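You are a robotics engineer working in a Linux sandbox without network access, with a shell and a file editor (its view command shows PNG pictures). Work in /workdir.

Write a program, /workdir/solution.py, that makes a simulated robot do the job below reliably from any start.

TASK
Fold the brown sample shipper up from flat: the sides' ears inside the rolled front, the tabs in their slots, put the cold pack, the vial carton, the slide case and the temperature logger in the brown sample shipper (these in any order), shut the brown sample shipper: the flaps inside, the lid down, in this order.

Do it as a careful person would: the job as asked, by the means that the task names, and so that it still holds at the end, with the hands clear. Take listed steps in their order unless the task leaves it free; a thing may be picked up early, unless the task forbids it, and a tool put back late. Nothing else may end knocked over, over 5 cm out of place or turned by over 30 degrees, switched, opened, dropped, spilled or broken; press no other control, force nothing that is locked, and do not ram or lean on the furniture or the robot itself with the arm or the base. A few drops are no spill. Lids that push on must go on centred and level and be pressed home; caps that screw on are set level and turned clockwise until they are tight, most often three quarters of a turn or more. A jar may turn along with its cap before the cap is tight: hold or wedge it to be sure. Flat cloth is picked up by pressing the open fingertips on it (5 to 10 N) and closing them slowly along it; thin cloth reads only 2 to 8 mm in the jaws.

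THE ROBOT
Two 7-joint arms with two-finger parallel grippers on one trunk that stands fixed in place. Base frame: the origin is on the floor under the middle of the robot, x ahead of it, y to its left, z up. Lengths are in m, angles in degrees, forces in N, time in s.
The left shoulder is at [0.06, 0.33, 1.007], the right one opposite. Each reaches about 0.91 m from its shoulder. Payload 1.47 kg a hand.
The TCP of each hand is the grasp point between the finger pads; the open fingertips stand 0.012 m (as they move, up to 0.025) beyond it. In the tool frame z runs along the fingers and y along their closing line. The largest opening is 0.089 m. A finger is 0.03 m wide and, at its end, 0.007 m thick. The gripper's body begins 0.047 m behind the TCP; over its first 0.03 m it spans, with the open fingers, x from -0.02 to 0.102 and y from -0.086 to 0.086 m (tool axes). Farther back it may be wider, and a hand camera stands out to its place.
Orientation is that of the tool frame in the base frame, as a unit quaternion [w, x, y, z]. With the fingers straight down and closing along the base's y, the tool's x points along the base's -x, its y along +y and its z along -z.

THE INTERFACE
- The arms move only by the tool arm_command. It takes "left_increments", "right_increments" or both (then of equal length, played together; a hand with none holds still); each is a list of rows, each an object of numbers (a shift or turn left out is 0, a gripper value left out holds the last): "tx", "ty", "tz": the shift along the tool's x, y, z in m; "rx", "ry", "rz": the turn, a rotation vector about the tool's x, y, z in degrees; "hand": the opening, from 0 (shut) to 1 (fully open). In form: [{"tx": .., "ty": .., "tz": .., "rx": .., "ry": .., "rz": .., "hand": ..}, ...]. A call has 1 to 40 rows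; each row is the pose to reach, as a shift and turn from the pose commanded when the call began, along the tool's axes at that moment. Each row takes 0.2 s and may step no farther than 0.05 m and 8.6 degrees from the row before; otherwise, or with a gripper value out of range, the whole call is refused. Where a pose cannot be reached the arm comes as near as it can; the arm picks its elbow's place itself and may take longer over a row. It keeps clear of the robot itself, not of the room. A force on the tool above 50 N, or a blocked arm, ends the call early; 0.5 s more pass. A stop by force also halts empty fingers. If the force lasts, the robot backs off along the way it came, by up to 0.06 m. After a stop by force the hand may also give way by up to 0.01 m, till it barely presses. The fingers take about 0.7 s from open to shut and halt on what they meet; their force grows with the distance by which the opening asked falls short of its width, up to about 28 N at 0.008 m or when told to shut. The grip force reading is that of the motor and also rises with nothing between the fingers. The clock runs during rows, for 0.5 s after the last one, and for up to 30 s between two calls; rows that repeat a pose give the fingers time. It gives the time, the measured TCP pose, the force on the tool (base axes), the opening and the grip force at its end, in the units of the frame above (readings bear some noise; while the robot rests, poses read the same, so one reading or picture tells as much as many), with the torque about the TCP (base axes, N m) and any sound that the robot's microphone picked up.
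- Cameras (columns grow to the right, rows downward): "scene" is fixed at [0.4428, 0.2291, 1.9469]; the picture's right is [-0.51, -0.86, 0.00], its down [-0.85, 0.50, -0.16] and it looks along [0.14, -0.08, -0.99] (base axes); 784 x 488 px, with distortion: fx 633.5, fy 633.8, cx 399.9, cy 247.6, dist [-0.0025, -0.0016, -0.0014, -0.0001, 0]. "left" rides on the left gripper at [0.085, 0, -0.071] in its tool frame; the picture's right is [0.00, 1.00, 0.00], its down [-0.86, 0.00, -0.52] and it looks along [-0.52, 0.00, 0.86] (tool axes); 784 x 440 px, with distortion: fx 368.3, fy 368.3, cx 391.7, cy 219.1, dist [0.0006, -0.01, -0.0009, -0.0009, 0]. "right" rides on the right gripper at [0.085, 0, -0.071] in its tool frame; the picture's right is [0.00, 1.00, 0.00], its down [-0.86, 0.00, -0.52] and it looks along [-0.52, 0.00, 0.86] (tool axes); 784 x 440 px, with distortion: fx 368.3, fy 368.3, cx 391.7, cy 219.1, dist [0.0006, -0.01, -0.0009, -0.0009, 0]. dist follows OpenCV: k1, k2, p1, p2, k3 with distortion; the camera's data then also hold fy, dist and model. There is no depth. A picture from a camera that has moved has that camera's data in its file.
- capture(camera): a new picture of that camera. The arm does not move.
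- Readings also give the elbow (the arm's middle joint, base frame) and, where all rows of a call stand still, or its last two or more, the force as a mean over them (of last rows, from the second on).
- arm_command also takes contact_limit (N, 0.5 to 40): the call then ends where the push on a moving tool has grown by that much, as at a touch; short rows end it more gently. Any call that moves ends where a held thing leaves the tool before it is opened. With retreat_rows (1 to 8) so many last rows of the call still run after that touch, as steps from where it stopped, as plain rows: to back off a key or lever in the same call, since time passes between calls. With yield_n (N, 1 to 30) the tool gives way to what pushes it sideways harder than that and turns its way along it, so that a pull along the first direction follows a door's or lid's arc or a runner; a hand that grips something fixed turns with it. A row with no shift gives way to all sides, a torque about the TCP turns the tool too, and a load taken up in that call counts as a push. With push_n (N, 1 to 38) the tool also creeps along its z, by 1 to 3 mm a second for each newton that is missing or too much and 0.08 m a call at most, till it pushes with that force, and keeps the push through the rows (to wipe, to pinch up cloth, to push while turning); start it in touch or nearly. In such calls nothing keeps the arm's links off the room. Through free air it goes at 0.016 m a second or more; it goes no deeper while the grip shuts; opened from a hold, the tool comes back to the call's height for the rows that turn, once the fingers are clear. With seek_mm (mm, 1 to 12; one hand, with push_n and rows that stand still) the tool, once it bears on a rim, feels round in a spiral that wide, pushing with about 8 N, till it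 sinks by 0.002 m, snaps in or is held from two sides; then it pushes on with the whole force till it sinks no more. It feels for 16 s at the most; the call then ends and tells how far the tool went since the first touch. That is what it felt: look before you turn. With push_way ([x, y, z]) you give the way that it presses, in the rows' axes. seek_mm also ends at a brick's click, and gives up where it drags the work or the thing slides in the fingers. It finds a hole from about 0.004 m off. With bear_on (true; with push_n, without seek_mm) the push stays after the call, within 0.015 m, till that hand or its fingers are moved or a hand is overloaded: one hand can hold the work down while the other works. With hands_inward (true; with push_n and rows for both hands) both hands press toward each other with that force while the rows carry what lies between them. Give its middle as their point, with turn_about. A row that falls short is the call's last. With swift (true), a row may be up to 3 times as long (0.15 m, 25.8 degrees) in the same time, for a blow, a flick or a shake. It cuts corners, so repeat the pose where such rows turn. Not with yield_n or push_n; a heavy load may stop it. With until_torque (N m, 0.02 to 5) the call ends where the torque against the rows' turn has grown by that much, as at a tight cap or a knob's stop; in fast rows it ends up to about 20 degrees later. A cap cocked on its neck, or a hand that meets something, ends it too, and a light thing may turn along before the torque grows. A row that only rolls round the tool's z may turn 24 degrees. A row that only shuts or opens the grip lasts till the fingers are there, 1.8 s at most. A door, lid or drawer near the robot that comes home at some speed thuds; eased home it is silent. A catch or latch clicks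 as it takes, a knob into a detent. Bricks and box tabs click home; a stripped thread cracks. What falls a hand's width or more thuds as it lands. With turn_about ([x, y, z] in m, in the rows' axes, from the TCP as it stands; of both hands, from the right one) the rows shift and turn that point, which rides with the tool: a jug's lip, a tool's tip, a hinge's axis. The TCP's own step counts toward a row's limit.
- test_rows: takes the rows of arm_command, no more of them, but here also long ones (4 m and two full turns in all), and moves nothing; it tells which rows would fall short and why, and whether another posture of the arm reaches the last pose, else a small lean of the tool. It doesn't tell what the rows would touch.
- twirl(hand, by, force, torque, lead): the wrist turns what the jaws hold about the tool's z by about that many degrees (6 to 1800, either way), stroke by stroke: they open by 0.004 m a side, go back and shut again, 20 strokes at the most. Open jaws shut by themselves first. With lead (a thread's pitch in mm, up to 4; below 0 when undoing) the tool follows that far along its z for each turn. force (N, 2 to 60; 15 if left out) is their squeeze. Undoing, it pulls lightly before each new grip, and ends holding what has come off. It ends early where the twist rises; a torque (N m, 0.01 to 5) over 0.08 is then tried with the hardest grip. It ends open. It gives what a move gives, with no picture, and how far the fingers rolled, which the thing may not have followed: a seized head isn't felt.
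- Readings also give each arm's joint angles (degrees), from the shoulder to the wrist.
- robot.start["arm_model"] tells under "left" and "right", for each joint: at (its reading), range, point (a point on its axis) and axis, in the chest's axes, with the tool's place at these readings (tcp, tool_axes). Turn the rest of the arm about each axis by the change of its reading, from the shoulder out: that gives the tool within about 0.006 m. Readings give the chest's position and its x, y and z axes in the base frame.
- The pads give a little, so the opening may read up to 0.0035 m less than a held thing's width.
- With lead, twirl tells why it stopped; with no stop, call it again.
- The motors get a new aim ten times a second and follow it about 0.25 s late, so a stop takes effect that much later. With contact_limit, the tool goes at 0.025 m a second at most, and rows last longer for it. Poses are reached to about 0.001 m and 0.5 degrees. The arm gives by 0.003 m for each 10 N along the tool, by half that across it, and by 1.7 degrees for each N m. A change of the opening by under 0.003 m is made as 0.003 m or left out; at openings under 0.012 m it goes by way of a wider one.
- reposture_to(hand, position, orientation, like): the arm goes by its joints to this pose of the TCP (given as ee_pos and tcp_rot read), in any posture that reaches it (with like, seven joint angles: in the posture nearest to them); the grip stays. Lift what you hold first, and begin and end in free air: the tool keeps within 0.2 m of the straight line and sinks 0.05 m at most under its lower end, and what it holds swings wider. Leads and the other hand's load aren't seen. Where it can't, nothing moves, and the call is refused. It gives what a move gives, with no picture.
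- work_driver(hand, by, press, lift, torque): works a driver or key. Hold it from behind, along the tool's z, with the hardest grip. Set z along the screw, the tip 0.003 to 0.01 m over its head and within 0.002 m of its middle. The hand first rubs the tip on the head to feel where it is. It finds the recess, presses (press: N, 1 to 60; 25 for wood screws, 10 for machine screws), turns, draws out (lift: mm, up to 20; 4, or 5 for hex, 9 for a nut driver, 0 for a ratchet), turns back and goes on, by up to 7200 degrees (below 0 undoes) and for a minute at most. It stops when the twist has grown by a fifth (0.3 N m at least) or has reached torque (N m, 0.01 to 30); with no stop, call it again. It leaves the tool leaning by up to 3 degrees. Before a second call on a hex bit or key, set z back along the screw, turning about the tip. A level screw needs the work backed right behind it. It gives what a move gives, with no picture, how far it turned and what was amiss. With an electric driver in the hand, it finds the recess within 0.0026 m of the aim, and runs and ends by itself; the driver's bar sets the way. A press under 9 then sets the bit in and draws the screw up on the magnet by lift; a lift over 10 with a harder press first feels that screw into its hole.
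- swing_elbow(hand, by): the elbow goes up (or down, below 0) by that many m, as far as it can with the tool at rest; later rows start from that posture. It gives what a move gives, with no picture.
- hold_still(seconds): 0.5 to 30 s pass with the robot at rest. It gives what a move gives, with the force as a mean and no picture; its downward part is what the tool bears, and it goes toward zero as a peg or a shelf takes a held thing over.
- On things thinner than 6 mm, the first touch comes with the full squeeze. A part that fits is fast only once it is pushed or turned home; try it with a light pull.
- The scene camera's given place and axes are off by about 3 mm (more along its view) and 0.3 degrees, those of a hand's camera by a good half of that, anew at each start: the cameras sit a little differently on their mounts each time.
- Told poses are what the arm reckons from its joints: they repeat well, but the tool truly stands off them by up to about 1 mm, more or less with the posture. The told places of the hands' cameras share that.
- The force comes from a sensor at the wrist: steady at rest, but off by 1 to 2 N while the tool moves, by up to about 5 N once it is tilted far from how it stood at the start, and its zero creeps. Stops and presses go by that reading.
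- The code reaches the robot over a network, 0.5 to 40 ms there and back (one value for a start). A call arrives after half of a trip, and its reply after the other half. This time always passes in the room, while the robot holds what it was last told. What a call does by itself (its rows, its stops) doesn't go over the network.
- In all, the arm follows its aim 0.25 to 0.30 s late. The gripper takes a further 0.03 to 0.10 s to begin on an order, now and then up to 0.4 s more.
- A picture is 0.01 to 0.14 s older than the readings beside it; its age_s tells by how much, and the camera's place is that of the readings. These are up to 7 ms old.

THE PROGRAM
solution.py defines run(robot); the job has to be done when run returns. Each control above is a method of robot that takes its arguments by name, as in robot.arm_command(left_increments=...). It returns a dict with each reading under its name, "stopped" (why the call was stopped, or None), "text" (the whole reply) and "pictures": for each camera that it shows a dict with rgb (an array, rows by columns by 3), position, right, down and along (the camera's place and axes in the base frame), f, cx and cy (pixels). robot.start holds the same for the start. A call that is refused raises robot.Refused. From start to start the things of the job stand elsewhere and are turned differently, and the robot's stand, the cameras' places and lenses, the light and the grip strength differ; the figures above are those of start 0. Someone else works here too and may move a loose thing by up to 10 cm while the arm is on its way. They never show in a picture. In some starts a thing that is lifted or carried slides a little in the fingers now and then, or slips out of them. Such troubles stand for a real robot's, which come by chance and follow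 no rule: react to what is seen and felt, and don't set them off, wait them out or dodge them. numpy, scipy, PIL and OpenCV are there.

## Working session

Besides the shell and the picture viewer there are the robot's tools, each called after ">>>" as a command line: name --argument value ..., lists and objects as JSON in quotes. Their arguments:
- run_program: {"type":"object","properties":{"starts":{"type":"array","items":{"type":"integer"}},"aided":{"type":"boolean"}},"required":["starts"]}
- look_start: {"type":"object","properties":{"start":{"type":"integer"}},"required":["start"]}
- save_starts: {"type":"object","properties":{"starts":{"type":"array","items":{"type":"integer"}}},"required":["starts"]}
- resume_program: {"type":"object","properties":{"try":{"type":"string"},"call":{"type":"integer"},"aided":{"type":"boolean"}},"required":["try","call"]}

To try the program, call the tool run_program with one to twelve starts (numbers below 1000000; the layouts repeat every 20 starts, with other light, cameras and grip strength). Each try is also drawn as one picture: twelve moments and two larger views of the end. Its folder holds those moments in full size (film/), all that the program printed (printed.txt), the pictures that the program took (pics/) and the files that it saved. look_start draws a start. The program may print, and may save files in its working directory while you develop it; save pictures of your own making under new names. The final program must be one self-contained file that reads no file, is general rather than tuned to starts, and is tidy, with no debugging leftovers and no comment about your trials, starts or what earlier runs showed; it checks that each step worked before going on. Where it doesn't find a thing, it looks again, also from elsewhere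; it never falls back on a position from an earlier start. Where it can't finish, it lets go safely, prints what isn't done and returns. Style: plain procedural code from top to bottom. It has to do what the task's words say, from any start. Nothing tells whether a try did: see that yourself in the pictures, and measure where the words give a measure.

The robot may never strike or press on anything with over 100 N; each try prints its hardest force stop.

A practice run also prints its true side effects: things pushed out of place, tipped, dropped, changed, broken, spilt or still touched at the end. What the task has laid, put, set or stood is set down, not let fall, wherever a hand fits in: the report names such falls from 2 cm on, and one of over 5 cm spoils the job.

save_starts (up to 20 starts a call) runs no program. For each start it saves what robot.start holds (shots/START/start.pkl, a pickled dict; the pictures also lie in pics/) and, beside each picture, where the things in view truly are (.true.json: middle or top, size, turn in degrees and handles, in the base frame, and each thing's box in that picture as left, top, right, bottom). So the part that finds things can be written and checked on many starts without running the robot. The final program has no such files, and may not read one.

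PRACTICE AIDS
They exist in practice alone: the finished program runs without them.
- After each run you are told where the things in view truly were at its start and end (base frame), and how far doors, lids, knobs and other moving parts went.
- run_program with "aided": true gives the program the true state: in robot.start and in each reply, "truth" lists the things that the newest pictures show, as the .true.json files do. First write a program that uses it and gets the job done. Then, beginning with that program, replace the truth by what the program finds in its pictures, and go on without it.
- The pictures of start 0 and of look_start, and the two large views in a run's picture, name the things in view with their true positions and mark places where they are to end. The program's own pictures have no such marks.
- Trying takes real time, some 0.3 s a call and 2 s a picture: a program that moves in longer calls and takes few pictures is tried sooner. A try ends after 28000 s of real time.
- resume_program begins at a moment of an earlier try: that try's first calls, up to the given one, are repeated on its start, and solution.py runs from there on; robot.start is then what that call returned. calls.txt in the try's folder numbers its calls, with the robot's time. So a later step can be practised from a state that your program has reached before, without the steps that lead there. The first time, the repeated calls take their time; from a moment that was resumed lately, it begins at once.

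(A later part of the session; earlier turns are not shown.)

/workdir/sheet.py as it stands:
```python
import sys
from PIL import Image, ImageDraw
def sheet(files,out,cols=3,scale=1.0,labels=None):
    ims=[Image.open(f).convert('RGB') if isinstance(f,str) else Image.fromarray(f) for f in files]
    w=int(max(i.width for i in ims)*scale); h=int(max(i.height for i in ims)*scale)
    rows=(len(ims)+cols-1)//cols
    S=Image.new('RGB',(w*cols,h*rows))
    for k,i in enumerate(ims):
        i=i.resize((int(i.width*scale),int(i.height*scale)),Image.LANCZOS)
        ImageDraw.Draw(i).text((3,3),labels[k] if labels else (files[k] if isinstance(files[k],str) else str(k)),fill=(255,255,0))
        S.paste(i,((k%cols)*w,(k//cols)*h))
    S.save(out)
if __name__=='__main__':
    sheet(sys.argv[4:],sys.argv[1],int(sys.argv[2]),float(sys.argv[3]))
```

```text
truly, at the end (base frame, m): brown sample shipper middle [0.537, -0.164, 0.851], turned -1.0 degrees; brown sample shipper inside top [0.537, -0.162, 0.853], turned -1.0 degrees; brown sample shipper left front ear middle [0.487, -0.251, 0.874], turned to 89.6 degrees (shut 90.0, open 0.0); brown sample shipper wall top middle [0.535, -0.252, 0.896], turned to 91.4 degrees (shut 90.0, open 0.0); brown sample shipper left side middle [0.46, -0.162, 0.874], turned to 89.3 degrees (shut 90.0, open 0.0); brown sample shipper left lid wing middle [0.464, -0.16, 0.877], turned to 87.5 degrees (shut 90.0, open 0.0); brown sample shipper front wall middle [0.535, -0.256, 0.874], turned to 89.4 degrees (shut 90.0, open 0.0); brown sample shipper inner wall middle [0.535, -0.248, 0.874], turned to 87.7 degrees (shut 90.0, open 0.0); brown sample shipper lid flap middle [0.535, -0.242, 0.874], turned to 100.1 degrees (shut 90.0, open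 0.0); brown sample shipper lid middle [0.537, -0.159, 0.894], turned to 91.0 degrees (shut 90.0, open 0.0); thumb nut middle [0.501, -0.553, 0.876], turned -90.0 degrees; purple vial middle [0.501, -0.595, 0.876], turned -90.0 degrees; brown sample shipper right lid wing middle [0.61, -0.164, 0.877], turned to 87.5 degrees (shut 90.0, open 0.0); brown sample shipper right side middle [0.614, -0.166, 0.874], turned to 89.3 degrees (shut 90.0, open 0.0); brown sample shipper back wall middle [0.539, -0.072, 0.874], turned to 90.6 degrees (shut 90.0, open 0.0); thumb nut middle [0.585, -0.553, 0.876], turned -90.0 degrees
truly, parts that move: brown sample shipper left side turns from 90 (shut) to 0 (open) degrees: 0 at the start, 0 to 139.9 on the way, 89.3 at the end; brown sample shipper left front ear turns from 90 (shut) to 0 (open) degrees: -0 at the start, -11.4 to 164.7 on the way, 89.6 at the end; brown sample shipper left back ear turns from 90 (shut) to 0 (open) degrees: 0 at the start, -11.4 to 163.1 on the way, 92.2 at the end; brown sample shipper front wall turns from 90 (shut) to 0 (open) degrees: -0 at the start, -0.2 to 90.8 on the way, 89.4 at the end; brown sample shipper inner wall turns from 90 (shut) to 0 (open) degrees: 0 at the start, 0 to 141 on the way, 87.7 at the end; brown sample shipper wall top turns from 90 (shut) to 0 (open) degrees: 0 at the start, 0 to 93.8 on the way, 91.4 at the end; brown sample shipper back wall turns from 90 (shut) to 0 (open) degrees: -0 at the start, -1.9 to 90.6 on the way, 90.6 at the end; brown sample shipper right side turns from 90 (shut) to 0 (open) degrees: 0 at the start, 0 to 135.1 on the way, 89.3 at the end
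Trouble: the fingers met something on the way to the temperature logger.
The shipper is folded, loaded and shut.

start 466: the program ran to its end; ended at 824 s after 559 calls; force stops 0; side effects: none; picture: runs/082_start466/film.png
truly, at the start (base frame, m): brown sample shipper middle [0.526, 0.113, 0.851], turned -7.0 degrees; cold pack middle [0.429, -0.17, 0.858], turned 57.0 degrees; brown sample shipper inside top [0.526, 0.115, 0.853], turned -7.0 degrees; vial carton middle [0.509, -0.174, 0.861], turned -96.0 degrees; slide case middle [0.575, -0.192, 0.858], turned -93.0 degrees; temperature logger middle [0.644, -0.194, 0.858], turned -101.0 degrees; brown sample shipper left side middle [0.428, 0.125, 0.851], turned to 0.0 degrees (shut 90.0, open 0.0); brown sample shipper left front ear middle [0.414, 0.009, 0.851], turned to -0.0 degrees (shut 90.0, open 0.0); brown sample shipper left back ear middle [0.441, 0.238, 0.851], turned to 0.0 degrees (shut 90.0, open 0.0); brown sample shipper front wall middle [0.513, 0.0, 0.851], turned to -0.0 degrees (shut 90.0, open 0.0); brown sample shipper wall top middle [0.509, -0.026, 0.851], turned to 0.0 degrees (shut 90.0, open 0.0); brown sample shipper inner wall middle [0.506, -0.051, 0.851], turned to 0.0 degrees (shut 90.0, open 0.0); thumb nut middle [0.451, -0.503, 0.876], turned -90.0 degrees; brown sample shipper back wall middle [0.54, 0.227, 0.851], turned to -0.0 degrees (shut 90.0, open 0.0); brown sample shipper right side middle [0.625, 0.102, 0.851], turned to 0.0 degrees (shut 90.0, open 0.0); thumb nut middle [0.535, -0.503, 0.876], turned -90.0 degrees
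truly, at the end (base frame, m): brown sample shipper middle [0.518, -0.163, 0.851], turned 2.0 degrees; brown sample shipper inside top [0.518, -0.161, 0.853], turned 2.0 degrees; brown sample shipper left front ear middle [0.473, -0.253, 0.874], turned to 89.6 degrees (shut 90.0, open 0.0); brown sample shipper wall top middle [0.521, -0.251, 0.896], turned to 91.8 degrees (shut 90.0, open 0.0); brown sample shipper left side middle [0.441, -0.165, 0.874], turned to 89.3 degrees (shut 90.0, open 0.0); brown sample shipper left lid wing middle [0.445, -0.163, 0.876], turned to 87.5 degrees (shut 90.0, open 0.0); brown sample shipper front wall middle [0.521, -0.255, 0.874], turned to 89.4 degrees (shut 90.0, open 0.0); thumb nut middle [0.451, -0.503, 0.876], turned -90.0 degrees; brown sample shipper inner wall middle [0.521, -0.247, 0.874], turned to 87.3 degrees (shut 90.0, open 0.0); brown sample shipper lid flap middle [0.52, -0.241, 0.873], turned to 100.4 degrees (shut 90.0, open 0.0); brown sample shipper lid middle [0.518, -0.158, 0.894], turned to 91.3 degrees (shut 90.0, open 0.0); purple vial middle [0.451, -0.545, 0.876], turned -90.0 degrees; thumb nut middle [0.535, -0.503, 0.876], turned -90.0 degrees; red vial middle [0.493, -0.545, 0.876], turned -90.0 degrees; yellow vial middle [0.535, -0.545, 0.876], turned -90.0 degrees; thermometer middle [0.619, -0.503, 0.904], turned -90.0 degrees
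truly, parts that move: brown sample shipper left side turns from 90 (shut) to 0 (open) degrees: 0 at the start, 0 to 138.3 on the way, 89.3 at the end; brown sample shipper left front ear turns from 90 (shut) to 0 (open) degrees: -0 at the start, -8.1 to 162.7 on the way, 89.6 at the end; brown sample shipper left back ear turns from 90 (shut) to 0 (open) degrees: 0 at the start, -8.1 to 162.5 on the way, 91 at the end; brown sample shipper front wall turns from 90 (shut) to 0 (open) degrees: -0 at the start, -0.1 to 90.8 on the way, 89.4 at the end; brown sample shipper wall top turns from 90 (shut) to 0 (open) degrees: 0 at the start, 0 to 93.9 on the way, 91.8 at the end; brown sample shipper inner wall turns from 90 (shut) to 0 (open) degrees: 0 at the start, 0 to 140.3 on the way, 87.3 at the end; brown sample shipper back wall turns from 90 (shut) to 0 (open) degrees: -0 at the start, -2 to 6.4 on the way, 6.4 at the end; brown sample shipper right side turns from 90 (shut) to 0 (open) degrees: 0 at the start, 0 to 135.4 on the way, 89.3 at the end
Trouble: the temperature logger is not in the fingers.
The shipper is folded, loaded and shut.

start 467: the program ran to its end; ended at 792 s after 538 calls; force stops 0; side effects: none; picture: runs/082_start467/film.png
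truly, at the start (base frame, m): brown sample shipper middle [0.453, 0.109, 0.851], turned 25.0 degrees; cold pack middle [0.374, -0.124, 0.858], turned -165.0 degrees; brown sample shipper inside top [0.452, 0.111, 0.853], turned 25.0 degrees; vial carton middle [0.457, -0.158, 0.861], turned -82.0 degrees; slide case middle [0.521, -0.19, 0.858], turned -106.0 degrees; temperature logger middle [0.634, -0.134, 0.858], turned 51.0 degrees; brown sample shipper left side middle [0.362, 0.068, 0.851], turned to 0.0 degrees (shut 90.0, open 0.0); brown sample shipper left back ear middle [0.315, 0.171, 0.851], turned to 0.0 degrees (shut 90.0, open 0.0); brown sample shipper back wall middle [0.405, 0.213, 0.851], turned to -0.0 degrees (shut 90.0, open 0.0); brown sample shipper left front ear middle [0.411, -0.038, 0.851], turned to -0.0 degrees (shut 90.0, open 0.0); brown sample shipper front wall middle [0.5, 0.005, 0.851], turned to -0.0 degrees (shut 90.0, open 0.0); brown sample shipper right side middle [0.543, 0.15, 0.851], turned to 0.0 degrees (shut 90.0, open 0.0); brown sample shipper wall top middle [0.511, -0.018, 0.851], turned to 0.0 degrees (shut 90.0, open 0.0); brown sample shipper right back ear middle [0.495, 0.254, 0.851], turned to 0.0 degrees (shut 90.0, open 0.0); brown sample shipper left lid wing middle [0.277, 0.277, 0.851], turned to 0.0 degrees (shut 90.0, open 0.0); brown sample shipper inner wall middle [0.522, -0.042, 0.851], turned to 0.0 degrees (shut 90.0, open 0.0)
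truly, at the end (base frame, m): brown sample shipper middle [0.444, -0.105, 0.851], turned -2.0 degrees; brown sample shipper inside top [0.444, -0.103, 0.853], turned -2.0 degrees; brown sample shipper wall top middle [0.441, -0.193, 0.896], turned to 92.1 degrees (shut 90.0, open 0.0); brown sample shipper left front ear middle [0.393, -0.192, 0.874], turned to 89.6 degrees (shut 90.0, open 0.0); brown sample shipper front wall middle [0.441, -0.197, 0.874], turned to 89.4 degrees (shut 90.0, open 0.0); brown sample shipper inner wall middle [0.441, -0.19, 0.874], turned to 87.0 degrees (shut 90.0, open 0.0); thumb nut middle [0.401, -0.503, 0.876], turned -90.0 degrees; brown sample shipper lid flap middle [0.442, -0.183, 0.874], turned to 100.7 degrees (shut 90.0, open 0.0); purple vial middle [0.401, -0.545, 0.876], turned -90.0 degrees; thumb nut middle [0.485, -0.503, 0.876], turned -90.0 degrees; brown sample shipper left lid wing middle [0.371, -0.101, 0.877], turned to 87.5 degrees (shut 90.0, open 0.0); brown sample shipper left side middle [0.367, -0.103, 0.874], turned to 89.4 degrees (shut 90.0, open 0.0); brown sample shipper lid middle [0.444, -0.1, 0.894], turned to 91.0 degrees (shut 90.0, open 0.0); red vial middle [0.443, -0.545, 0.876], turned -90.0 degrees; thermometer middle [0.569, -0.503, 0.904], turned -90.0 degrees; yellow vial middle [0.485, -0.545, 0.876], turned -90.0 degrees
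truly, parts that move: brown sample shipper left side turns from 90 (shut) to 0 (open) degrees: 0 at the start, 0 to 136.3 on the way, 89.4 at the end; brown sample shipper left back ear turns from 90 (shut) to 0 (open) degrees: 0 at the start, -3.8 to 162.8 on the way, 90.1 at the end; brown sample shipper back wall turns from 90 (shut) to 0 (open) degrees: -0 at the start, -1.9 to 6.2 on the way, 6.1 at the end; brown sample shipper left front ear turns from 90 (shut) to 0 (open) degrees: -0 at the start, -3.8 to 161.2 on the way, 89.6 at the end; brown sample shipper front wall turns from 90 (shut) to 0 (open) degrees: -0 at the start, -0.2 to 90.8 on the way, 89.4 at the end; brown sample shipper right side turns from 90 (shut) to 0 (open) degrees: 0 at the start, 0 to 136.8 on the way, 89.4 at the end; brown sample shipper wall top turns from 90 (shut) to 0 (open) degrees: 0 at the start, 0 to 94.3 on the way, 92.1 at the end; brown sample shipper right back ear turns from 90 (shut) to 0 (open) degrees: 0 at the start, -4.8 to 160.5 on the way, 90.1 at the end
The shipper is folded, loaded and shut.

start 468: the program ran to its end; ended at 763 s after 532 calls; force stops 0; side effects: none; picture: runs/082_start468/film.png
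truly, at the start (base frame, m): brown sample shipper middle [0.405, 0.064, 0.851], turned -29.0 degrees; cold pack middle [0.331, -0.214, 0.858], turned -138.0 degrees; brown sample shipper inside top [0.406, 0.065, 0.853], turned -29.0 degrees; vial carton middle [0.414, -0.199, 0.861], turned -83.0 degrees; slide case middle [0.469, -0.238, 0.858], turned 87.0 degrees; temperature logger middle [0.551, -0.178, 0.858], turned 162.0 degrees; brown sample shipper left side middle [0.318, 0.112, 0.851], turned to 0.0 degrees (shut 90.0, open 0.0); brown sample shipper right front ear middle [0.436, -0.086, 0.851], turned to -0.0 degrees (shut 90.0, open 0.0); brown sample shipper inner wall middle [0.326, -0.081, 0.851], turned to 0.0 degrees (shut 90.0, open 0.0); brown sample shipper back wall middle [0.46, 0.164, 0.851], turned to -0.0 degrees (shut 90.0, open 0.0); brown sample shipper wall top middle [0.338, -0.059, 0.851], turned to 0.0 degrees (shut 90.0, open 0.0); brown sample shipper front wall middle [0.351, -0.036, 0.851], turned to -0.0 degrees (shut 90.0, open 0.0); brown sample shipper right side middle [0.492, 0.016, 0.851], turned to 0.0 degrees (shut 90.0, open 0.0); brown sample shipper left back ear middle [0.373, 0.211, 0.851], turned to 0.0 degrees (shut 90.0, open 0.0); sample pot cap middle [0.619, -0.146, 0.901], turned -90.0 degrees; brown sample shipper left front ear middle [0.262, 0.009, 0.851], turned to -0.0 degrees (shut 90.0, open 0.0)
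truly, at the end (base frame, m): brown sample shipper middle [0.397, -0.105, 0.851], turned -3.0 degrees; brown sample shipper inside top [0.397, -0.103, 0.853], turned -3.0 degrees; brown sample shipper wall top middle [0.393, -0.193, 0.896], turned to 92.0 degrees (shut 90.0, open 0.0); brown sample shipper left front ear middle [0.345, -0.191, 0.874], turned to 89.6 degrees (shut 90.0, open 0.0); brown sample shipper front wall middle [0.393, -0.197, 0.874], turned to 89.4 degrees (shut 90.0, open 0.0); brown sample shipper inner wall middle [0.393, -0.189, 0.874], turned to 87.1 degrees (shut 90.0, open 0.0); brown sample shipper lid middle [0.397, -0.1, 0.893], turned to 91.6 degrees (shut 90.0, open 0.0); brown sample shipper left side middle [0.321, -0.101, 0.874], turned to 89.4 degrees (shut 90.0, open 0.0); brown sample shipper left lid wing middle [0.325, -0.099, 0.876], turned to 87.6 degrees (shut 90.0, open 0.0); pipette plunger middle [0.64, -0.5, 1.096], slid to -0.0 (shut 0.0, open 0.014); brown sample shipper right lid wing middle [0.47, -0.106, 0.876], turned to 87.5 degrees (shut 90.0, open 0.0); brown sample shipper right side middle [0.474, -0.109, 0.874], turned to 89.3 degrees (shut 90.0, open 0.0); hand pipette middle [0.64, -0.5, 0.985], turned -90.0 degrees; fresh pipette tip middle [0.622, 0.43, 0.912], turned -90.0 degrees; thumb nut middle [0.351, -0.603, 0.876], turned -90.0 degrees; fresh pipette tip middle [0.622, 0.449, 0.912], turned -90.0 degrees
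truly, parts that move: brown sample shipper left side turns from 90 (shut) to 0 (open) degrees: 0 at the start, 0 to 139.9 on the way, 89.4 at the end; brown sample shipper right front ear turns from 90 (shut) to 0 (open) degrees: -0 at the start, -1.1 to 161.2 on the way, 89.6 at the end; brown sample shipper inner wall turns from 90 (shut) to 0 (open) degrees: 0 at the start, 0 to 140.1 on the way, 87.1 at the end; brown sample shipper back wall turns from 90 (shut) to 0 (open) degrees: -0 at the start, -1.9 to 0.3 on the way, -1.9 at the end; brown sample shipper wall top turns from 90 (shut) to 0 (open) degrees: 0 at the start, 0 to 94.2 on the way, 92 at the end; brown sample shipper front wall turns from 90 (shut) to 0 (open) degrees: -0 at the start, -0.1 to 90.7 on the way, 89.4 at the end; brown sample shipper right side turns from 90 (shut) to 0 (open) degrees: 0 at the start, 0 to 134.8 on the way, 89.3 at the end; brown sample shipper left back ear turns from 90 (shut) to 0 (open) degrees: 0 at the start, -11.3 to 161.8 on the way, 90.4 at the end
The shipper is folded, loaded and shut.

start 469: the program ran to its end; ended at 781 s after 540 calls; force stops 0; side effects: none; picture: runs/082_start469/film.png
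truly, at the start (base frame, m): brown sample shipper middle [0.517, 0.077, 0.851], turned -4.0 degrees; cold pack middle [0.42, -0.233, 0.858], turned -79.0 degrees; brown sample shipper inside top [0.517, 0.079, 0.853], turned -4.0 degrees; vial carton middle [0.508, -0.18, 0.861], turned -87.0 degrees; slide case middle [0.57, -0.206, 0.858], turned -102.0 degrees; temperature logger middle [0.661, -0.187, 0.858], turned -73.0 degrees; brown sample shipper left side middle [0.418, 0.084, 0.851], turned to 0.0 degrees (shut 90.0, open 0.0); brown sample shipper left front ear middle [0.41, -0.033, 0.851], turned to -0.0 degrees (shut 90.0, open 0.0); brown sample shipper left back ear middle [0.426, 0.197, 0.851], turned to 0.0 degrees (shut 90.0, open 0.0); brown sample shipper front wall middle [0.509, -0.037, 0.851], turned to -0.0 degrees (shut 90.0, open 0.0); brown sample shipper back wall middle [0.524, 0.191, 0.851], turned to -0.0 degrees (shut 90.0, open 0.0); brown sample shipper wall top middle [0.507, -0.063, 0.851], turned to 0.0 degrees (shut 90.0, open 0.0); brown sample shipper inner wall middle [0.505, -0.088, 0.851], turned to 0.0 degrees (shut 90.0, open 0.0); brown sample shipper right side middle [0.616, 0.07, 0.851], turned to 0.0 degrees (shut 90.0, open 0.0); brown sample shipper left lid wing middle [0.443, 0.309, 0.851], turned to 0.0 degrees (shut 90.0, open 0.0); brown sample shipper right front ear middle [0.608, -0.046, 0.851], turned to -0.0 degrees (shut 90.0, open 0.0)
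truly, at the end (base frame, m): brown sample shipper middle [0.513, -0.107, 0.851], turned -2.0 degrees; brown sample shipper inside top [0.513, -0.106, 0.853], turned -2.0 degrees; brown sample shipper left front ear middle [0.461, -0.194, 0.874], turned to 89.6 degrees (shut 90.0, open 0.0); brown sample shipper wall top middle [0.509, -0.196, 0.896], turned to 92.6 degrees (shut 90.0, open 0.0); brown sample shipper front wall middle [0.509, -0.199, 0.874], turned to 89.4 degrees (shut 90.0, open 0.0); brown sample shipper inner wall middle [0.509, -0.192, 0.874], turned to 86.5 degrees (shut 90.0, open 0.0); brown sample shipper lid flap middle [0.51, -0.185, 0.874], turned to 100.6 degrees (shut 90.0, open 0.0); brown sample shipper left side middle [0.436, -0.104, 0.874], turned to 89.4 degrees (shut 90.0, open 0.0); thumb nut middle [0.451, -0.553, 0.876], turned -90.0 degrees; brown sample shipper left lid wing middle [0.44, -0.103, 0.877], turned to 87.5 degrees (shut 90.0, open 0.0); brown sample shipper lid middle [0.513, -0.103, 0.894], turned to 91.0 degrees (shut 90.0, open 0.0); purple vial middle [0.451, -0.595, 0.876], turned -90.0 degrees; thumb nut middle [0.535, -0.553, 0.876], turned -90.0 degrees; red vial middle [0.493, -0.595, 0.876], turned -90.0 degrees; thermometer middle [0.619, -0.553, 0.904], turned -90.0 degrees; yellow vial middle [0.535, -0.595, 0.876], turned -90.0 degrees
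truly, parts that move: brown sample shipper left side turns from 90 (shut) to 0 (open) degrees: 0 at the start, 0 to 137.5 on the way, 89.4 at the end; brown sample shipper left front ear turns from 90 (shut) to 0 (open) degrees: -0 at the start, -6.3 to 163 on the way, 89.6 at the end; brown sample shipper left back ear turns from 90 (shut) to 0 (open) degrees: 0 at the start, -6.3 to 161.3 on the way, 91.2 at the end; brown sample shipper front wall turns from 90 (shut) to 0 (open) degrees: -0 at the start, -0.1 to 90.7 on the way, 89.4 at the end; brown sample shipper back wall turns from 90 (shut) to 0 (open) degrees: -0 at the start, -0.6 to 0.3 on the way, 0 at the end; brown sample shipper wall top turns from 90 (shut) to 0 (open) degrees: 0 at the start, 0 to 94.6 on the way, 92.6 at the end; brown sample shipper inner wall turns from 90 (shut) to 0 (open) degrees: 0 at the start, 0 to 140.4 on the way, 86.5 at the end; brown sample shipper right side turns from 90 (shut) to 0 (open) degrees: 0 at the start, 0 to 134.9 on the way, 89.4 at the end
The shipper is folded, loaded and shut.
```

```bash
cd /workdir; python3 endv.py v/e4.png 082_start460,548,-164 082_start461,538,-165 082_start462,419,-105 082_start463,467,-106 082_start464,571,-165 082_start465,537,-164 082_start466,518,-163 082_start467,444,-105 082_start468,397,-105 082_start469,513,-107; cat load.py
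```

```text
def outside(points, half):
    """How far points lie outside a rectangle around the origin; below 0 inside it."""
    out = np.abs(points[..., :2]) - half
    return np.linalg.norm(np.maximum(out, 0), axis=-1) + np.minimum(out.max(-1), 0)


def clearance(points, places):
    """How far these points of the base frame stay from the items at these places."""
    apart = [outside((points - (x, y, 0)) @ rot(Z, yaw), np.divide(ITEMS[name]['size'][:2], 2)).min() for name, (x, y, yaw) in places.items()]
    return min(apart, default=99)


def find_items():
    """The places of all items; those that are loaded go along with the shipper."""
    places = {name: vec(*to_base((*ITEMS[name]['spot'], 0))[:2], S['place'][2] + 90) for name in S['loaded']}
    return places | {name: fit(S['pictures'], name, look_for(name, S['pictures']))[0] for name in ITEMS if name not in places}


def in_shipper_frame(place):
    return to_box((place[0], place[1], TABLE)), rot(Z, place[2] - S['place'][2]) @ U


def from_walls(place):
    return outside(in_shipper_frame(place)[0], WALLS)


def label_side(pictures, name, middle, frame):
    """Whether an item's label lies along its third axis (1) or against it (-1); it shows between a face's coloured margins."""
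    (length, width, height), votes = ITEMS[name]['size'], 0
    for picture, side in product(pictures, (1, -1)):
        face = grid(np.linspace(-0.3, 0.3, 9) * length, vec(-0.37, 0, 0.37) * width, side * height / 2)
        left, between_them, right = coloured_like(picture, middle + face @ frame.T, name).T
        facing = side * frame[:, 2] @ unit(np.array(picture['position']) * 1000 - middle)
        votes += side * max(0, facing - 0.1) * (left * right) @ (0.5 - between_them)
    log('      label votes', round(votes, 2))  #DBG
    return 1 if votes > 0 else -1


def survey(hand, name, near):
    """An item's place from pictures taken around it; notes how high and at what slant it lies."""
    (p, R), pictures = S['aim'][hand], []
    for by in ((0, 0, 0), (0, 90, 0), (80, 0, 0), (0, -90, 0)):
        move({hand: in_reach(hand, (vec(*(p + R @ by)[:2], TABLE + 135), R, OPEN))})
        pictures.append(take_picture(hand))
    middle, frame = free_pose(pictures + [take_picture('scene')], name, vec(near[0], near[1], TABLE + 20))
    move({hand: (p, R, None)})
    side = np.sign(frame[2, 2]) if abs(frame[2, 2]) > 0.3 else label_side(pictures, name, middle, frame)
    up, high = S['turn'].T @ frame[:, 2] * side, middle[2] - TABLE
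    if high > ITEMS[name]['size'][2] / 2 + 3 * (from_walls(middle) < 0) + 4.5:
        S['askew'][name] = (max(high - 10, 3), up)
    along = frame[:, 0] if abs(frame[2, 0]) < abs(frame[2, 1]) else np.cross(frame[:, 1], Z)
    surveyed(name, middle, frame)  #DBG
    return vec(middle[0], middle[1], np.degrees(np.arctan2(along[1], along[0])))


def close_look(hand, name, near):
    """An item's place in a new picture of the hand's camera, taken from the label in the middle of its top."""
    picture, around, (length, width, height) = take_picture(hand), np.arange(-150, 150, 1.5), ITEMS[name]['size']
    guess, score = search(picture, name, near[0] + around, near[1] + around, range(0, 180, 6))
    if score < LEAST_MATCH[name]:
        raise Trouble('the %s is not under the hand' % name)
    S['askew'].pop(name, None)
    x, y = (np.arange(-side / 2 - 6, side / 2 + 6, 0.4) for side in (length, width))
    top = placed(grid(x, y, height + 3 * (from_walls(guess) < 0)), guess)
    coloured = likeness(picture, chroma_of(picture, top), name)[0] > 0.5
    for outline in cv2.findContours(coloured.astype(np.uint8), cv2.RETR_LIST, cv2.CHAIN_APPROX_NONE)[0]:
        (column, row), sides, turn = cv2.minAreaRect(outline)
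        if np.abs(0.4 * np.sort(sides) - (0.5 * width, 0.72 * length)).max() < 3.5:
            middle = placed(vec(x[0] + 0.4 * row, y[0] + 0.4 * column, 0), guess)
            seen_item(name, vec(middle[0], middle[1], guess[2] - (turn + 45) % 90 + 45), score, np.round(0.4 * np.sort(sides) - (0.5 * width, 0.72 * length), 1))  #DBG
            return vec(middle[0], middle[1], guess[2] - (turn + 45) % 90 + 45)
    seen_item(name, guess, score, 'NO LABEL')  #DBG
    return survey(hand, name, guess)


def grip_pose(grip, end, high, gap=None):
    """The pose that holds an item high over one end of its way, the hand's top leaning away from the camera's side."""
    centre, camera, lean = grip[end]
    R = rot(np.cross(camera, W), lean) @ axes(-W, camera)
    point = centre + W * (4.5 + 15 * abs(sind(lean)) + high) + camera * 5 * sind(lean)
    return in_reach(grip['hand'], pose(point, R, (0, 0, tip_z(grip['width'])), gap), FULL_REACH + 5)


def grip_point(name, centre, along):
    """Where the fingers take an item; one that lies askew is taken higher up and away from the walls."""
    if name not in S['askew']:
        return centre
    return max((centre + by * along for by in (0, 10, -10)), key=lambda point: min(abs(outside(point, WALLS)), 40)) + W * S['askew'][name][0]


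def wrist_room(hand, R):
    """How many degrees this orientation is from the ends of the wrist's range."""
    yaw = lean_and_yaw(hand, R)[1] * (1 if hand == 'left' else -1)
    return min(yaw, 315 - yaw)


def finger_room(name, side):
    """How far the fingers stay from the walls and the other items when they take this one by its width (side 1) or its length (0)."""
    half, others = ITEMS[name]['size'][side] / 2, {other: place for other, place in S['items'].items() if other != name}
    fingers = placed(grid((-15, 0, 15), (-half - 18, -half - 7, half + 7, half + 18), 0) @ rot(Z, 90 - 90 * side), S['items'][name])
    return min(clearance(fingers, others), np.abs(outside((fingers - S['origin']) @ S['turn'], WALLS)).min() - 10)


def free_table(name):
    """A place before the shipper where an item can be set down on its way."""
    others = {other: place for other, place in S['items'].items() if other != name}
    u = max((0, 40, -40, 80), key=lambda u: min(0, clearance(placed(grid((u - 40, u, u + 40), (-185, -150, -115), 0), S['place']), others)))
    return vec(u, -150, 0)


def plan_grip(name, side, goal, steepest):
    """The hand, the least lean and the camera's side at both ends with which an arm takes an item and lays it flat at its goal."""
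    plans, (centre, along) = [], in_shipper_frame(S['items'][name] + (0, 0, 90 - 90 * side))
    centre, up = grip_point(name, centre, along), S['askew'].get(name, (0, W))[1]
    for hand, lean, here, there in product(OTHER, range(-15, steepest + 1, 5), (along, -along), (V, -V)):
        level = lean + np.degrees(np.arctan2(up @ here, up[2]))
        tipped = np.clip(level, -15, 45 if there[1] > 0 else steepest if name not in S['askew'] else 15)
        grip = {'hand': hand, 'width': ITEMS[name]['size'][side], 'from': (centre, here, lean), 'to': (goal, there, tipped)}
        ends = [grip_pose(grip, 'from', 30), grip_pose(grip, 'to', 60)]
        far = max(stretch(hand, p, R) for p, R, _ in ends)
        if far < FULL_REACH and all(wrist_room(hand, R) > 0 for _, R, _ in ends) and abs(up @ np.cross(W, along)) < 0.7:
            yaws = [lean_and_yaw(hand, R)[1] for _, R, _ in ends]
            cost = abs(lean) + abs(level - tipped) + 0.03 * (np.ptp(yaws) + np.abs(yaws).max()) + 4 * (hand == 'left') + 0.3 * max(0, far - REACH)
            plans.append((cost, grip))
    return min(plans, key=lambda plan: plan[0])[1] if plans else None


def choose_grip(name):
    """A grip that takes an item to its spot, or else one that brings it to the free table before the shipper."""
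    choices = [(1, vec(*ITEMS[name]['spot'], 3), 30), (1, free_table(name), 45), (0, free_table(name), 45)][name in S['askew']:]
    for choice in sorted(choices, key=lambda choice: -min(finger_room(name, choice[0]), -5)):
        grip = plan_grip(name, *choice)
        if grip:
            return grip
    raise Trouble('the %s is out of reach' % name)


def make_way(hand):
    side = 1 if hand == 'left' else -1
    aside = vec(300, 470 * side, 1130)
    if np.linalg.norm(S['aim'][hand][0] - aside) > 5:
        park(hand)
        move({hand: (aside, rot(Z, 50 * side) @ DOWN, OPEN)})


def pick_up(name):
    """Looks at an item from close by and grips it."""
    for _ in range(4):
        grip, before, askew = choose_grip(name), S['items'][name], name in S['askew']
        hand, width, (_, here, lean) = grip['hand'], grip['width'], grip['from']
        log(name, hand, grip['from'], grip['to'], width, round(finger_room(name, 1)))  #DBG
        make_way(OTHER[hand])
        move({hand: [grip_pose(grip, 'from', high, width + 10) for high in (115, 80)]})
        S['missed'].setdefault(name, []).append(before)
        place = S['items'][name] = close_look(hand, name, before)
        del S['missed'][name]
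        if np.linalg.norm((place - before)[:2]) < 15 and abs(sind(place[2] - before[2])) < 0.25 and askew == (name in S['askew']):
            break
    else:
        raise Trouble('the %s does not stay in place' % name)
    centre, along = in_shipper_frame(place)
    here = max((rot(W, turn) @ along for turn in (0, 90, 180, 270)), key=lambda way: way @ here)
    grip['from'] = (grip_point(name, centre, here), here, lean)
    move({hand: grip_pose(grip, 'from', 55 if askew or from_walls(place) < 70 else 24, width + 10)})
    if move({hand: grip_pose(grip, 'from', 0)}, contact_limit=4):
        st('met', where(hand, vec(0, 0, tip_z(width))))  #DBG
        move({hand: shifted(hand, (0, 0, 0), width + 3)})
        if move({hand: grip_pose(grip, 'from', 0)}, contact_limit=8):
            raise Trouble('the fingers met something on the way to the %s' % name)
    move({hand: grip_pose(grip, 'from', 0, width - 9)})
    st('grip', opening(hand))  #DBG
    check_grip(grip, name)
    return grip


def check_grip(grip, name):
    if abs(opening(grip['hand']) - grip['width'] + 1) > 4:
        raise Trouble('the %s is not in the fingers' % name)


def lower_item(grip, name, way):
    """Carries an item along this way and lowers it till it rests; gives how far above its goal that is."""
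    move({grip['hand']: way}, step=30, carrying=True)
    st('over', opening(grip['hand']))  #DBG
    check_grip(grip, name)
    move({grip['hand']: grip_pose(grip, 'to', -3.5)}, carrying=True, contact_limit=3)
    st('down', opening(grip['hand']), where(grip['hand'], vec(0, 0, tip_z(grip['width']))))  #DBG
    return (measured(grip['hand'])[0] - grip_pose(grip, 'to', 0)[0])[2]


def carry(name):
    """Sets an item down at its spot in the shipper, or before the shipper; true if it is the spot."""
    grip = pick_up(name)
    hand, (goal, there, lean) = grip['hand'], grip['to']
    S['carrier'], high, at_spot = hand, 95 if name in S['askew'] else 58, goal[2] > 0
    grip['wall'] = (vec(goal[0], -150, 0), there, lean)
    low = grip['from'][0][1] < -170 and name not in S['askew']
    way = [('from', 8), ('from', 28), ('wall', high)] if low else [('from', 8), ('from', high - grip['from'][0][2] / 2)]
    if lower_item(grip, name, [grip_pose(grip, *point) for point in way + [('to', high - goal[2])]]) > 12 and at_spot:
        S['loaded'], at_spot, over = [], False, grip_pose(grip, 'to', 85)
        grip['to'] = (free_table(name), there, lean)
        lower_item(grip, name, [over, grip_pose(grip, 'to', 85)])
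    move({hand: shifted(hand, (0, 0, 0), grip['width'] + 6)})
    S['carrier'] = None
    S['askew'].pop(name, None)
    move({hand: grip_pose(grip, 'to', 80)}, step=20)
    if at_spot:
        S['items'][name] = close_look(hand, name, to_base(goal))
    return at_spot and name not in S['askew']


def load_items():
    """Takes first what lies in or near the shipper, then what leaves the fingers most room."""
    while S['carries'] < 18:
        S['items'], S['carries'] = find_items(), S['carries'] + 1
        left = [name for name in ITEMS if name not in S['loaded']]
        name = max(left, key=lambda name: (-np.digitize(from_walls(S['items'][name]), (0, 85)), finger_room(name, 1)))
        laid = carry(name)
        rest()
        look()
        centre, along = in_shipper_frame(S['items'][name])
        if laid and np.linalg.norm(centre[:2] - ITEMS[name]['spot']) < 7 and abs(along[0]) < 0.15:
            S['loaded'].append(name)
        if len(S['loaded']) == len(ITEMS):
            return
    raise Trouble('not all items are at their spots')
```

View /workdir/v/e4.png

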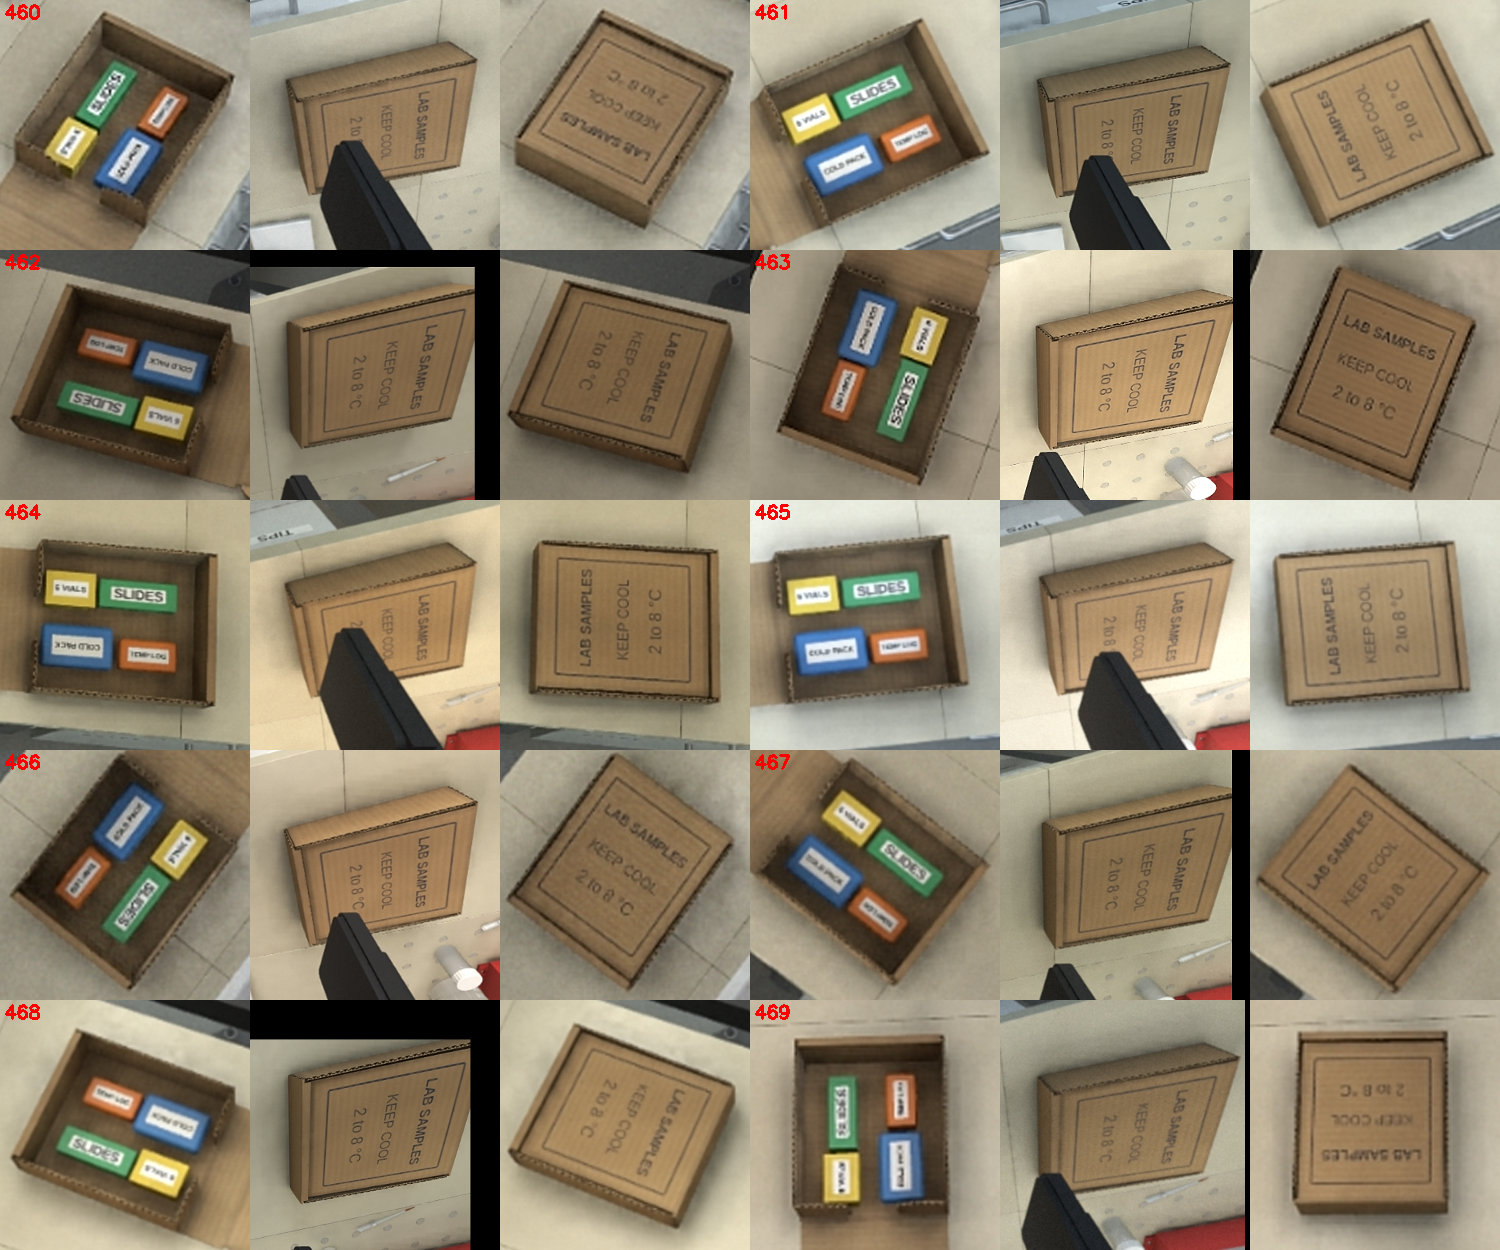

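```bash
cd /workdir && for s in 460 463 465 466; do echo "--- $s"; grep -n "reposture\|capture\|contact" runs/082_start$s/calls.txt | awk 'NR>0' | sed -n '1,400p' | awk -F'[: ]+' '{print}' | cut -c1-90 | awk '{ t=$0 } /t=4[0-9][0-9]|t=5[0-9][0-9]| 4[0-9][0-9]\.| 5[0-9][0-9]\./ {print}' | head -3; done; head -5 runs/082_start463/calls.txt | cut -c1-200; ls runs/082_start463/pics/*.png | xargs -n1 basename | tr '\n' ' '
```

```text
--- 460
274:274 419.8 s reposture_to
275:275 420.9 s reposture_to
276:276 420.9 s capture
--- 463
263:263 404.4 s capture
271:271 417.2 s capture
276:276 422.8 s capture
--- 465
268:268 405.9 s capture
276:276 419.1 s capture
281:281 424.5 s capture
--- 466
266:266 402.3 s capture
274:274 415.0 s capture
279:279 421.9 s capture
1 1.2 s reposture_to
2 3.4 s reposture_to
3 3.4 s capture
4 3.5 s capture
5 3.5 s capture
000_left.png 000_right.png 000_scene.png 003_scene.png 004_left.png 005_right.png 008_left.png 009_right.png 015_right.png 020_scene.png 021_left.png 022_right.png 028_scene.png 029_left.png 030_right.png 076_scene.png 077_left.png 078_right.png 087_scene.png 088_left.png 089_right.png 124_scene.png 125_left.png 126_right.png 146_scene.png 147_left.png 148_right.png 155_scene.png 156_left.png 157_right.png 235_scene.png 236_left.png 237_right.png 238_scene.png 239_left.png 240_right.png 293_scene.png 294_left.png 295_right.png 298_left.png 307_left.png 312_scene.png 313_left.png 314_right.png 317_right.png 326_scene.png 327_left.png 328_right.png 331_right.png 339_right.png 345_scene.png 346_left.png 347_right.png 350_right.png 358_right.png 365_scene.png 366_left.png 367_right.png 370_left.png 378_left.png 384_scene.png 385_left.png 386_right.png 387_scene.png 388_left.png 389_right.png 397_scene.png 398_left.png 399_right.png 407_scene.png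 408_left.png 409_right.png 445_scene.png 446_left.png 447_right.png 452_scene.png 453_left.png 454_right.png 491_scene.png 492_left.png 493_right.png 500_scene.png 501_left.png 502_right.png 537_scene.png 538_left.png 539_right.png 547_scene.png 548_left.png 549_right.png 598_scene.png 599_left.png 600_right.png 
```

```bash
cd /workdir && for s in 460 465 466; do echo "--- $s"; ls runs/082_start$s/pics/*.png | xargs -n1 basename | awk -F_ '$1>290 && $1<410' | sed 's/.png//' | tr '\n' ' '; echo; done
```

```text
--- 460
313_scene 314_left 315_right 318_left 327_left 332_scene 333_left 334_right 337_left 348_scene 349_left 350_right 353_left 361_left 368_scene 369_left 370_right 373_left 381_left 387_scene 388_left 389_right 392_left 400_left 405_scene 406_left 407_right 408_scene 409_left 
--- 465
300_scene 301_left 302_right 305_left 314_left 319_scene 320_left 321_right 324_right 335_scene 336_left 337_right 340_right 349_right 355_scene 356_left 357_right 360_right 368_right 374_scene 375_left 376_right 379_right 387_right 394_scene 395_left 396_right 397_scene 398_left 399_right 408_scene 409_left 
--- 466
297_scene 298_left 299_right 302_right 311_right 316_scene 317_left 318_right 321_right 331_scene 332_left 333_right 336_right 345_right 350_scene 351_left 352_right 355_right 363_right 369_scene 370_left 371_right 374_left 382_left 387_scene 388_left 389_right 390_scene 391_left 392_right 400_scene 401_left 402_right 409_scene 
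```

```bash
cd /workdir && R=runs/082_start; python3 sheet.py v/t4.png 4 0.5 ${R}463/pics/{312_scene,317_right,326_scene,331_right}.png ${R}465/pics/{319_scene,324_right,335_scene,340_right}.png ${R}466/pics/{316_scene,321_right,331_scene,336_right}.png ${R}460/pics/{332_scene,337_left,348_scene,353_left}.png; sed -n 335,349p ${R}460/calls.txt | tr '\n' ';'
```

```text
335 521.8 s arm_command;336 523.3 s arm_command;337 526.4 s arm_command;338 529.5 s arm_command;339 530.4 s arm_command;340 531.8 s arm_command;341 531.8 s capture;342 532.7 s arm_command;343 535.0 s arm_command;344 535.8 s arm_command;345 538.3 s arm_command;346 538.3 s capture;347 538.3 s capture;348 538.4 s capture;349 542.7 s arm_command;
```

View /workdir/v/t4.png

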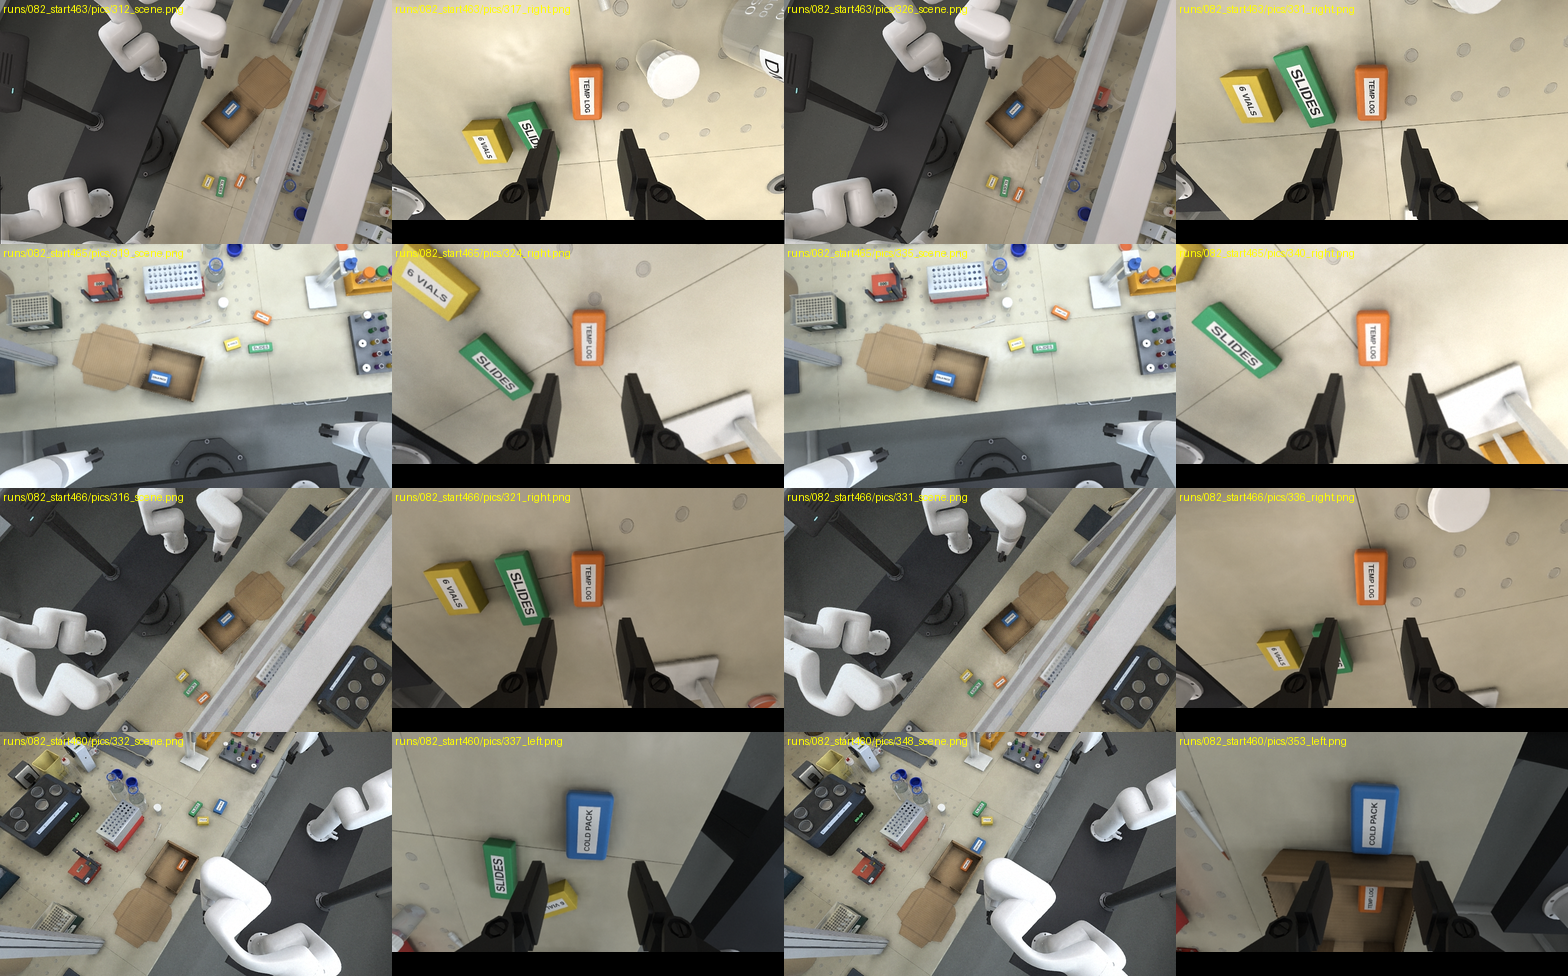

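```bash
cd /workdir && cmp solution.py bak/solution_081.py && echo same; python3 -c "import ast;ast.parse(open('solution.py').read());print('parses')"; grep -n "^import\|^from" solution.py; grep -n "#" solution.py | cut -c1-170; grep -n -i "truth\|open(\|pickle\|imwrite\|imread\|debug\|trial\|\blog(\|\bst(" solution.py; grep -n "print(" solution.py | cut -c1-150
```

```text
same
parses
6:import re
7:from itertools import product
9:import cv2
10:import numpy as np
11:from scipy.optimize import least_squares
12:from scipy.spatial import ConvexHull, QhullError
13:from scipy.spatial.transform import Rotation
294:# How each thing's chroma (log red/green, log green/blue) differs from the table's.
585:# The way of the rolled front: the angles of its three creases, the finger's place on the inner wall, and its lean.
323:    logs = np.log(cv2.GaussianBlur(picture['rgb'].astype(np.float32), (0, 0), 0.8) + 12)
1348:            print('The %s hand did not get clear: %s.' % (hand, trouble))
1365:            print('Trouble: the shipper does not look as it should.')
1367:            print('Trouble: %s.' % trouble)
1394:            print('Not done: %s.' % '; '.join(what for what, _ in steps[number:]))
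1396:    print('The shipper is folded, loaded and shut.')
```

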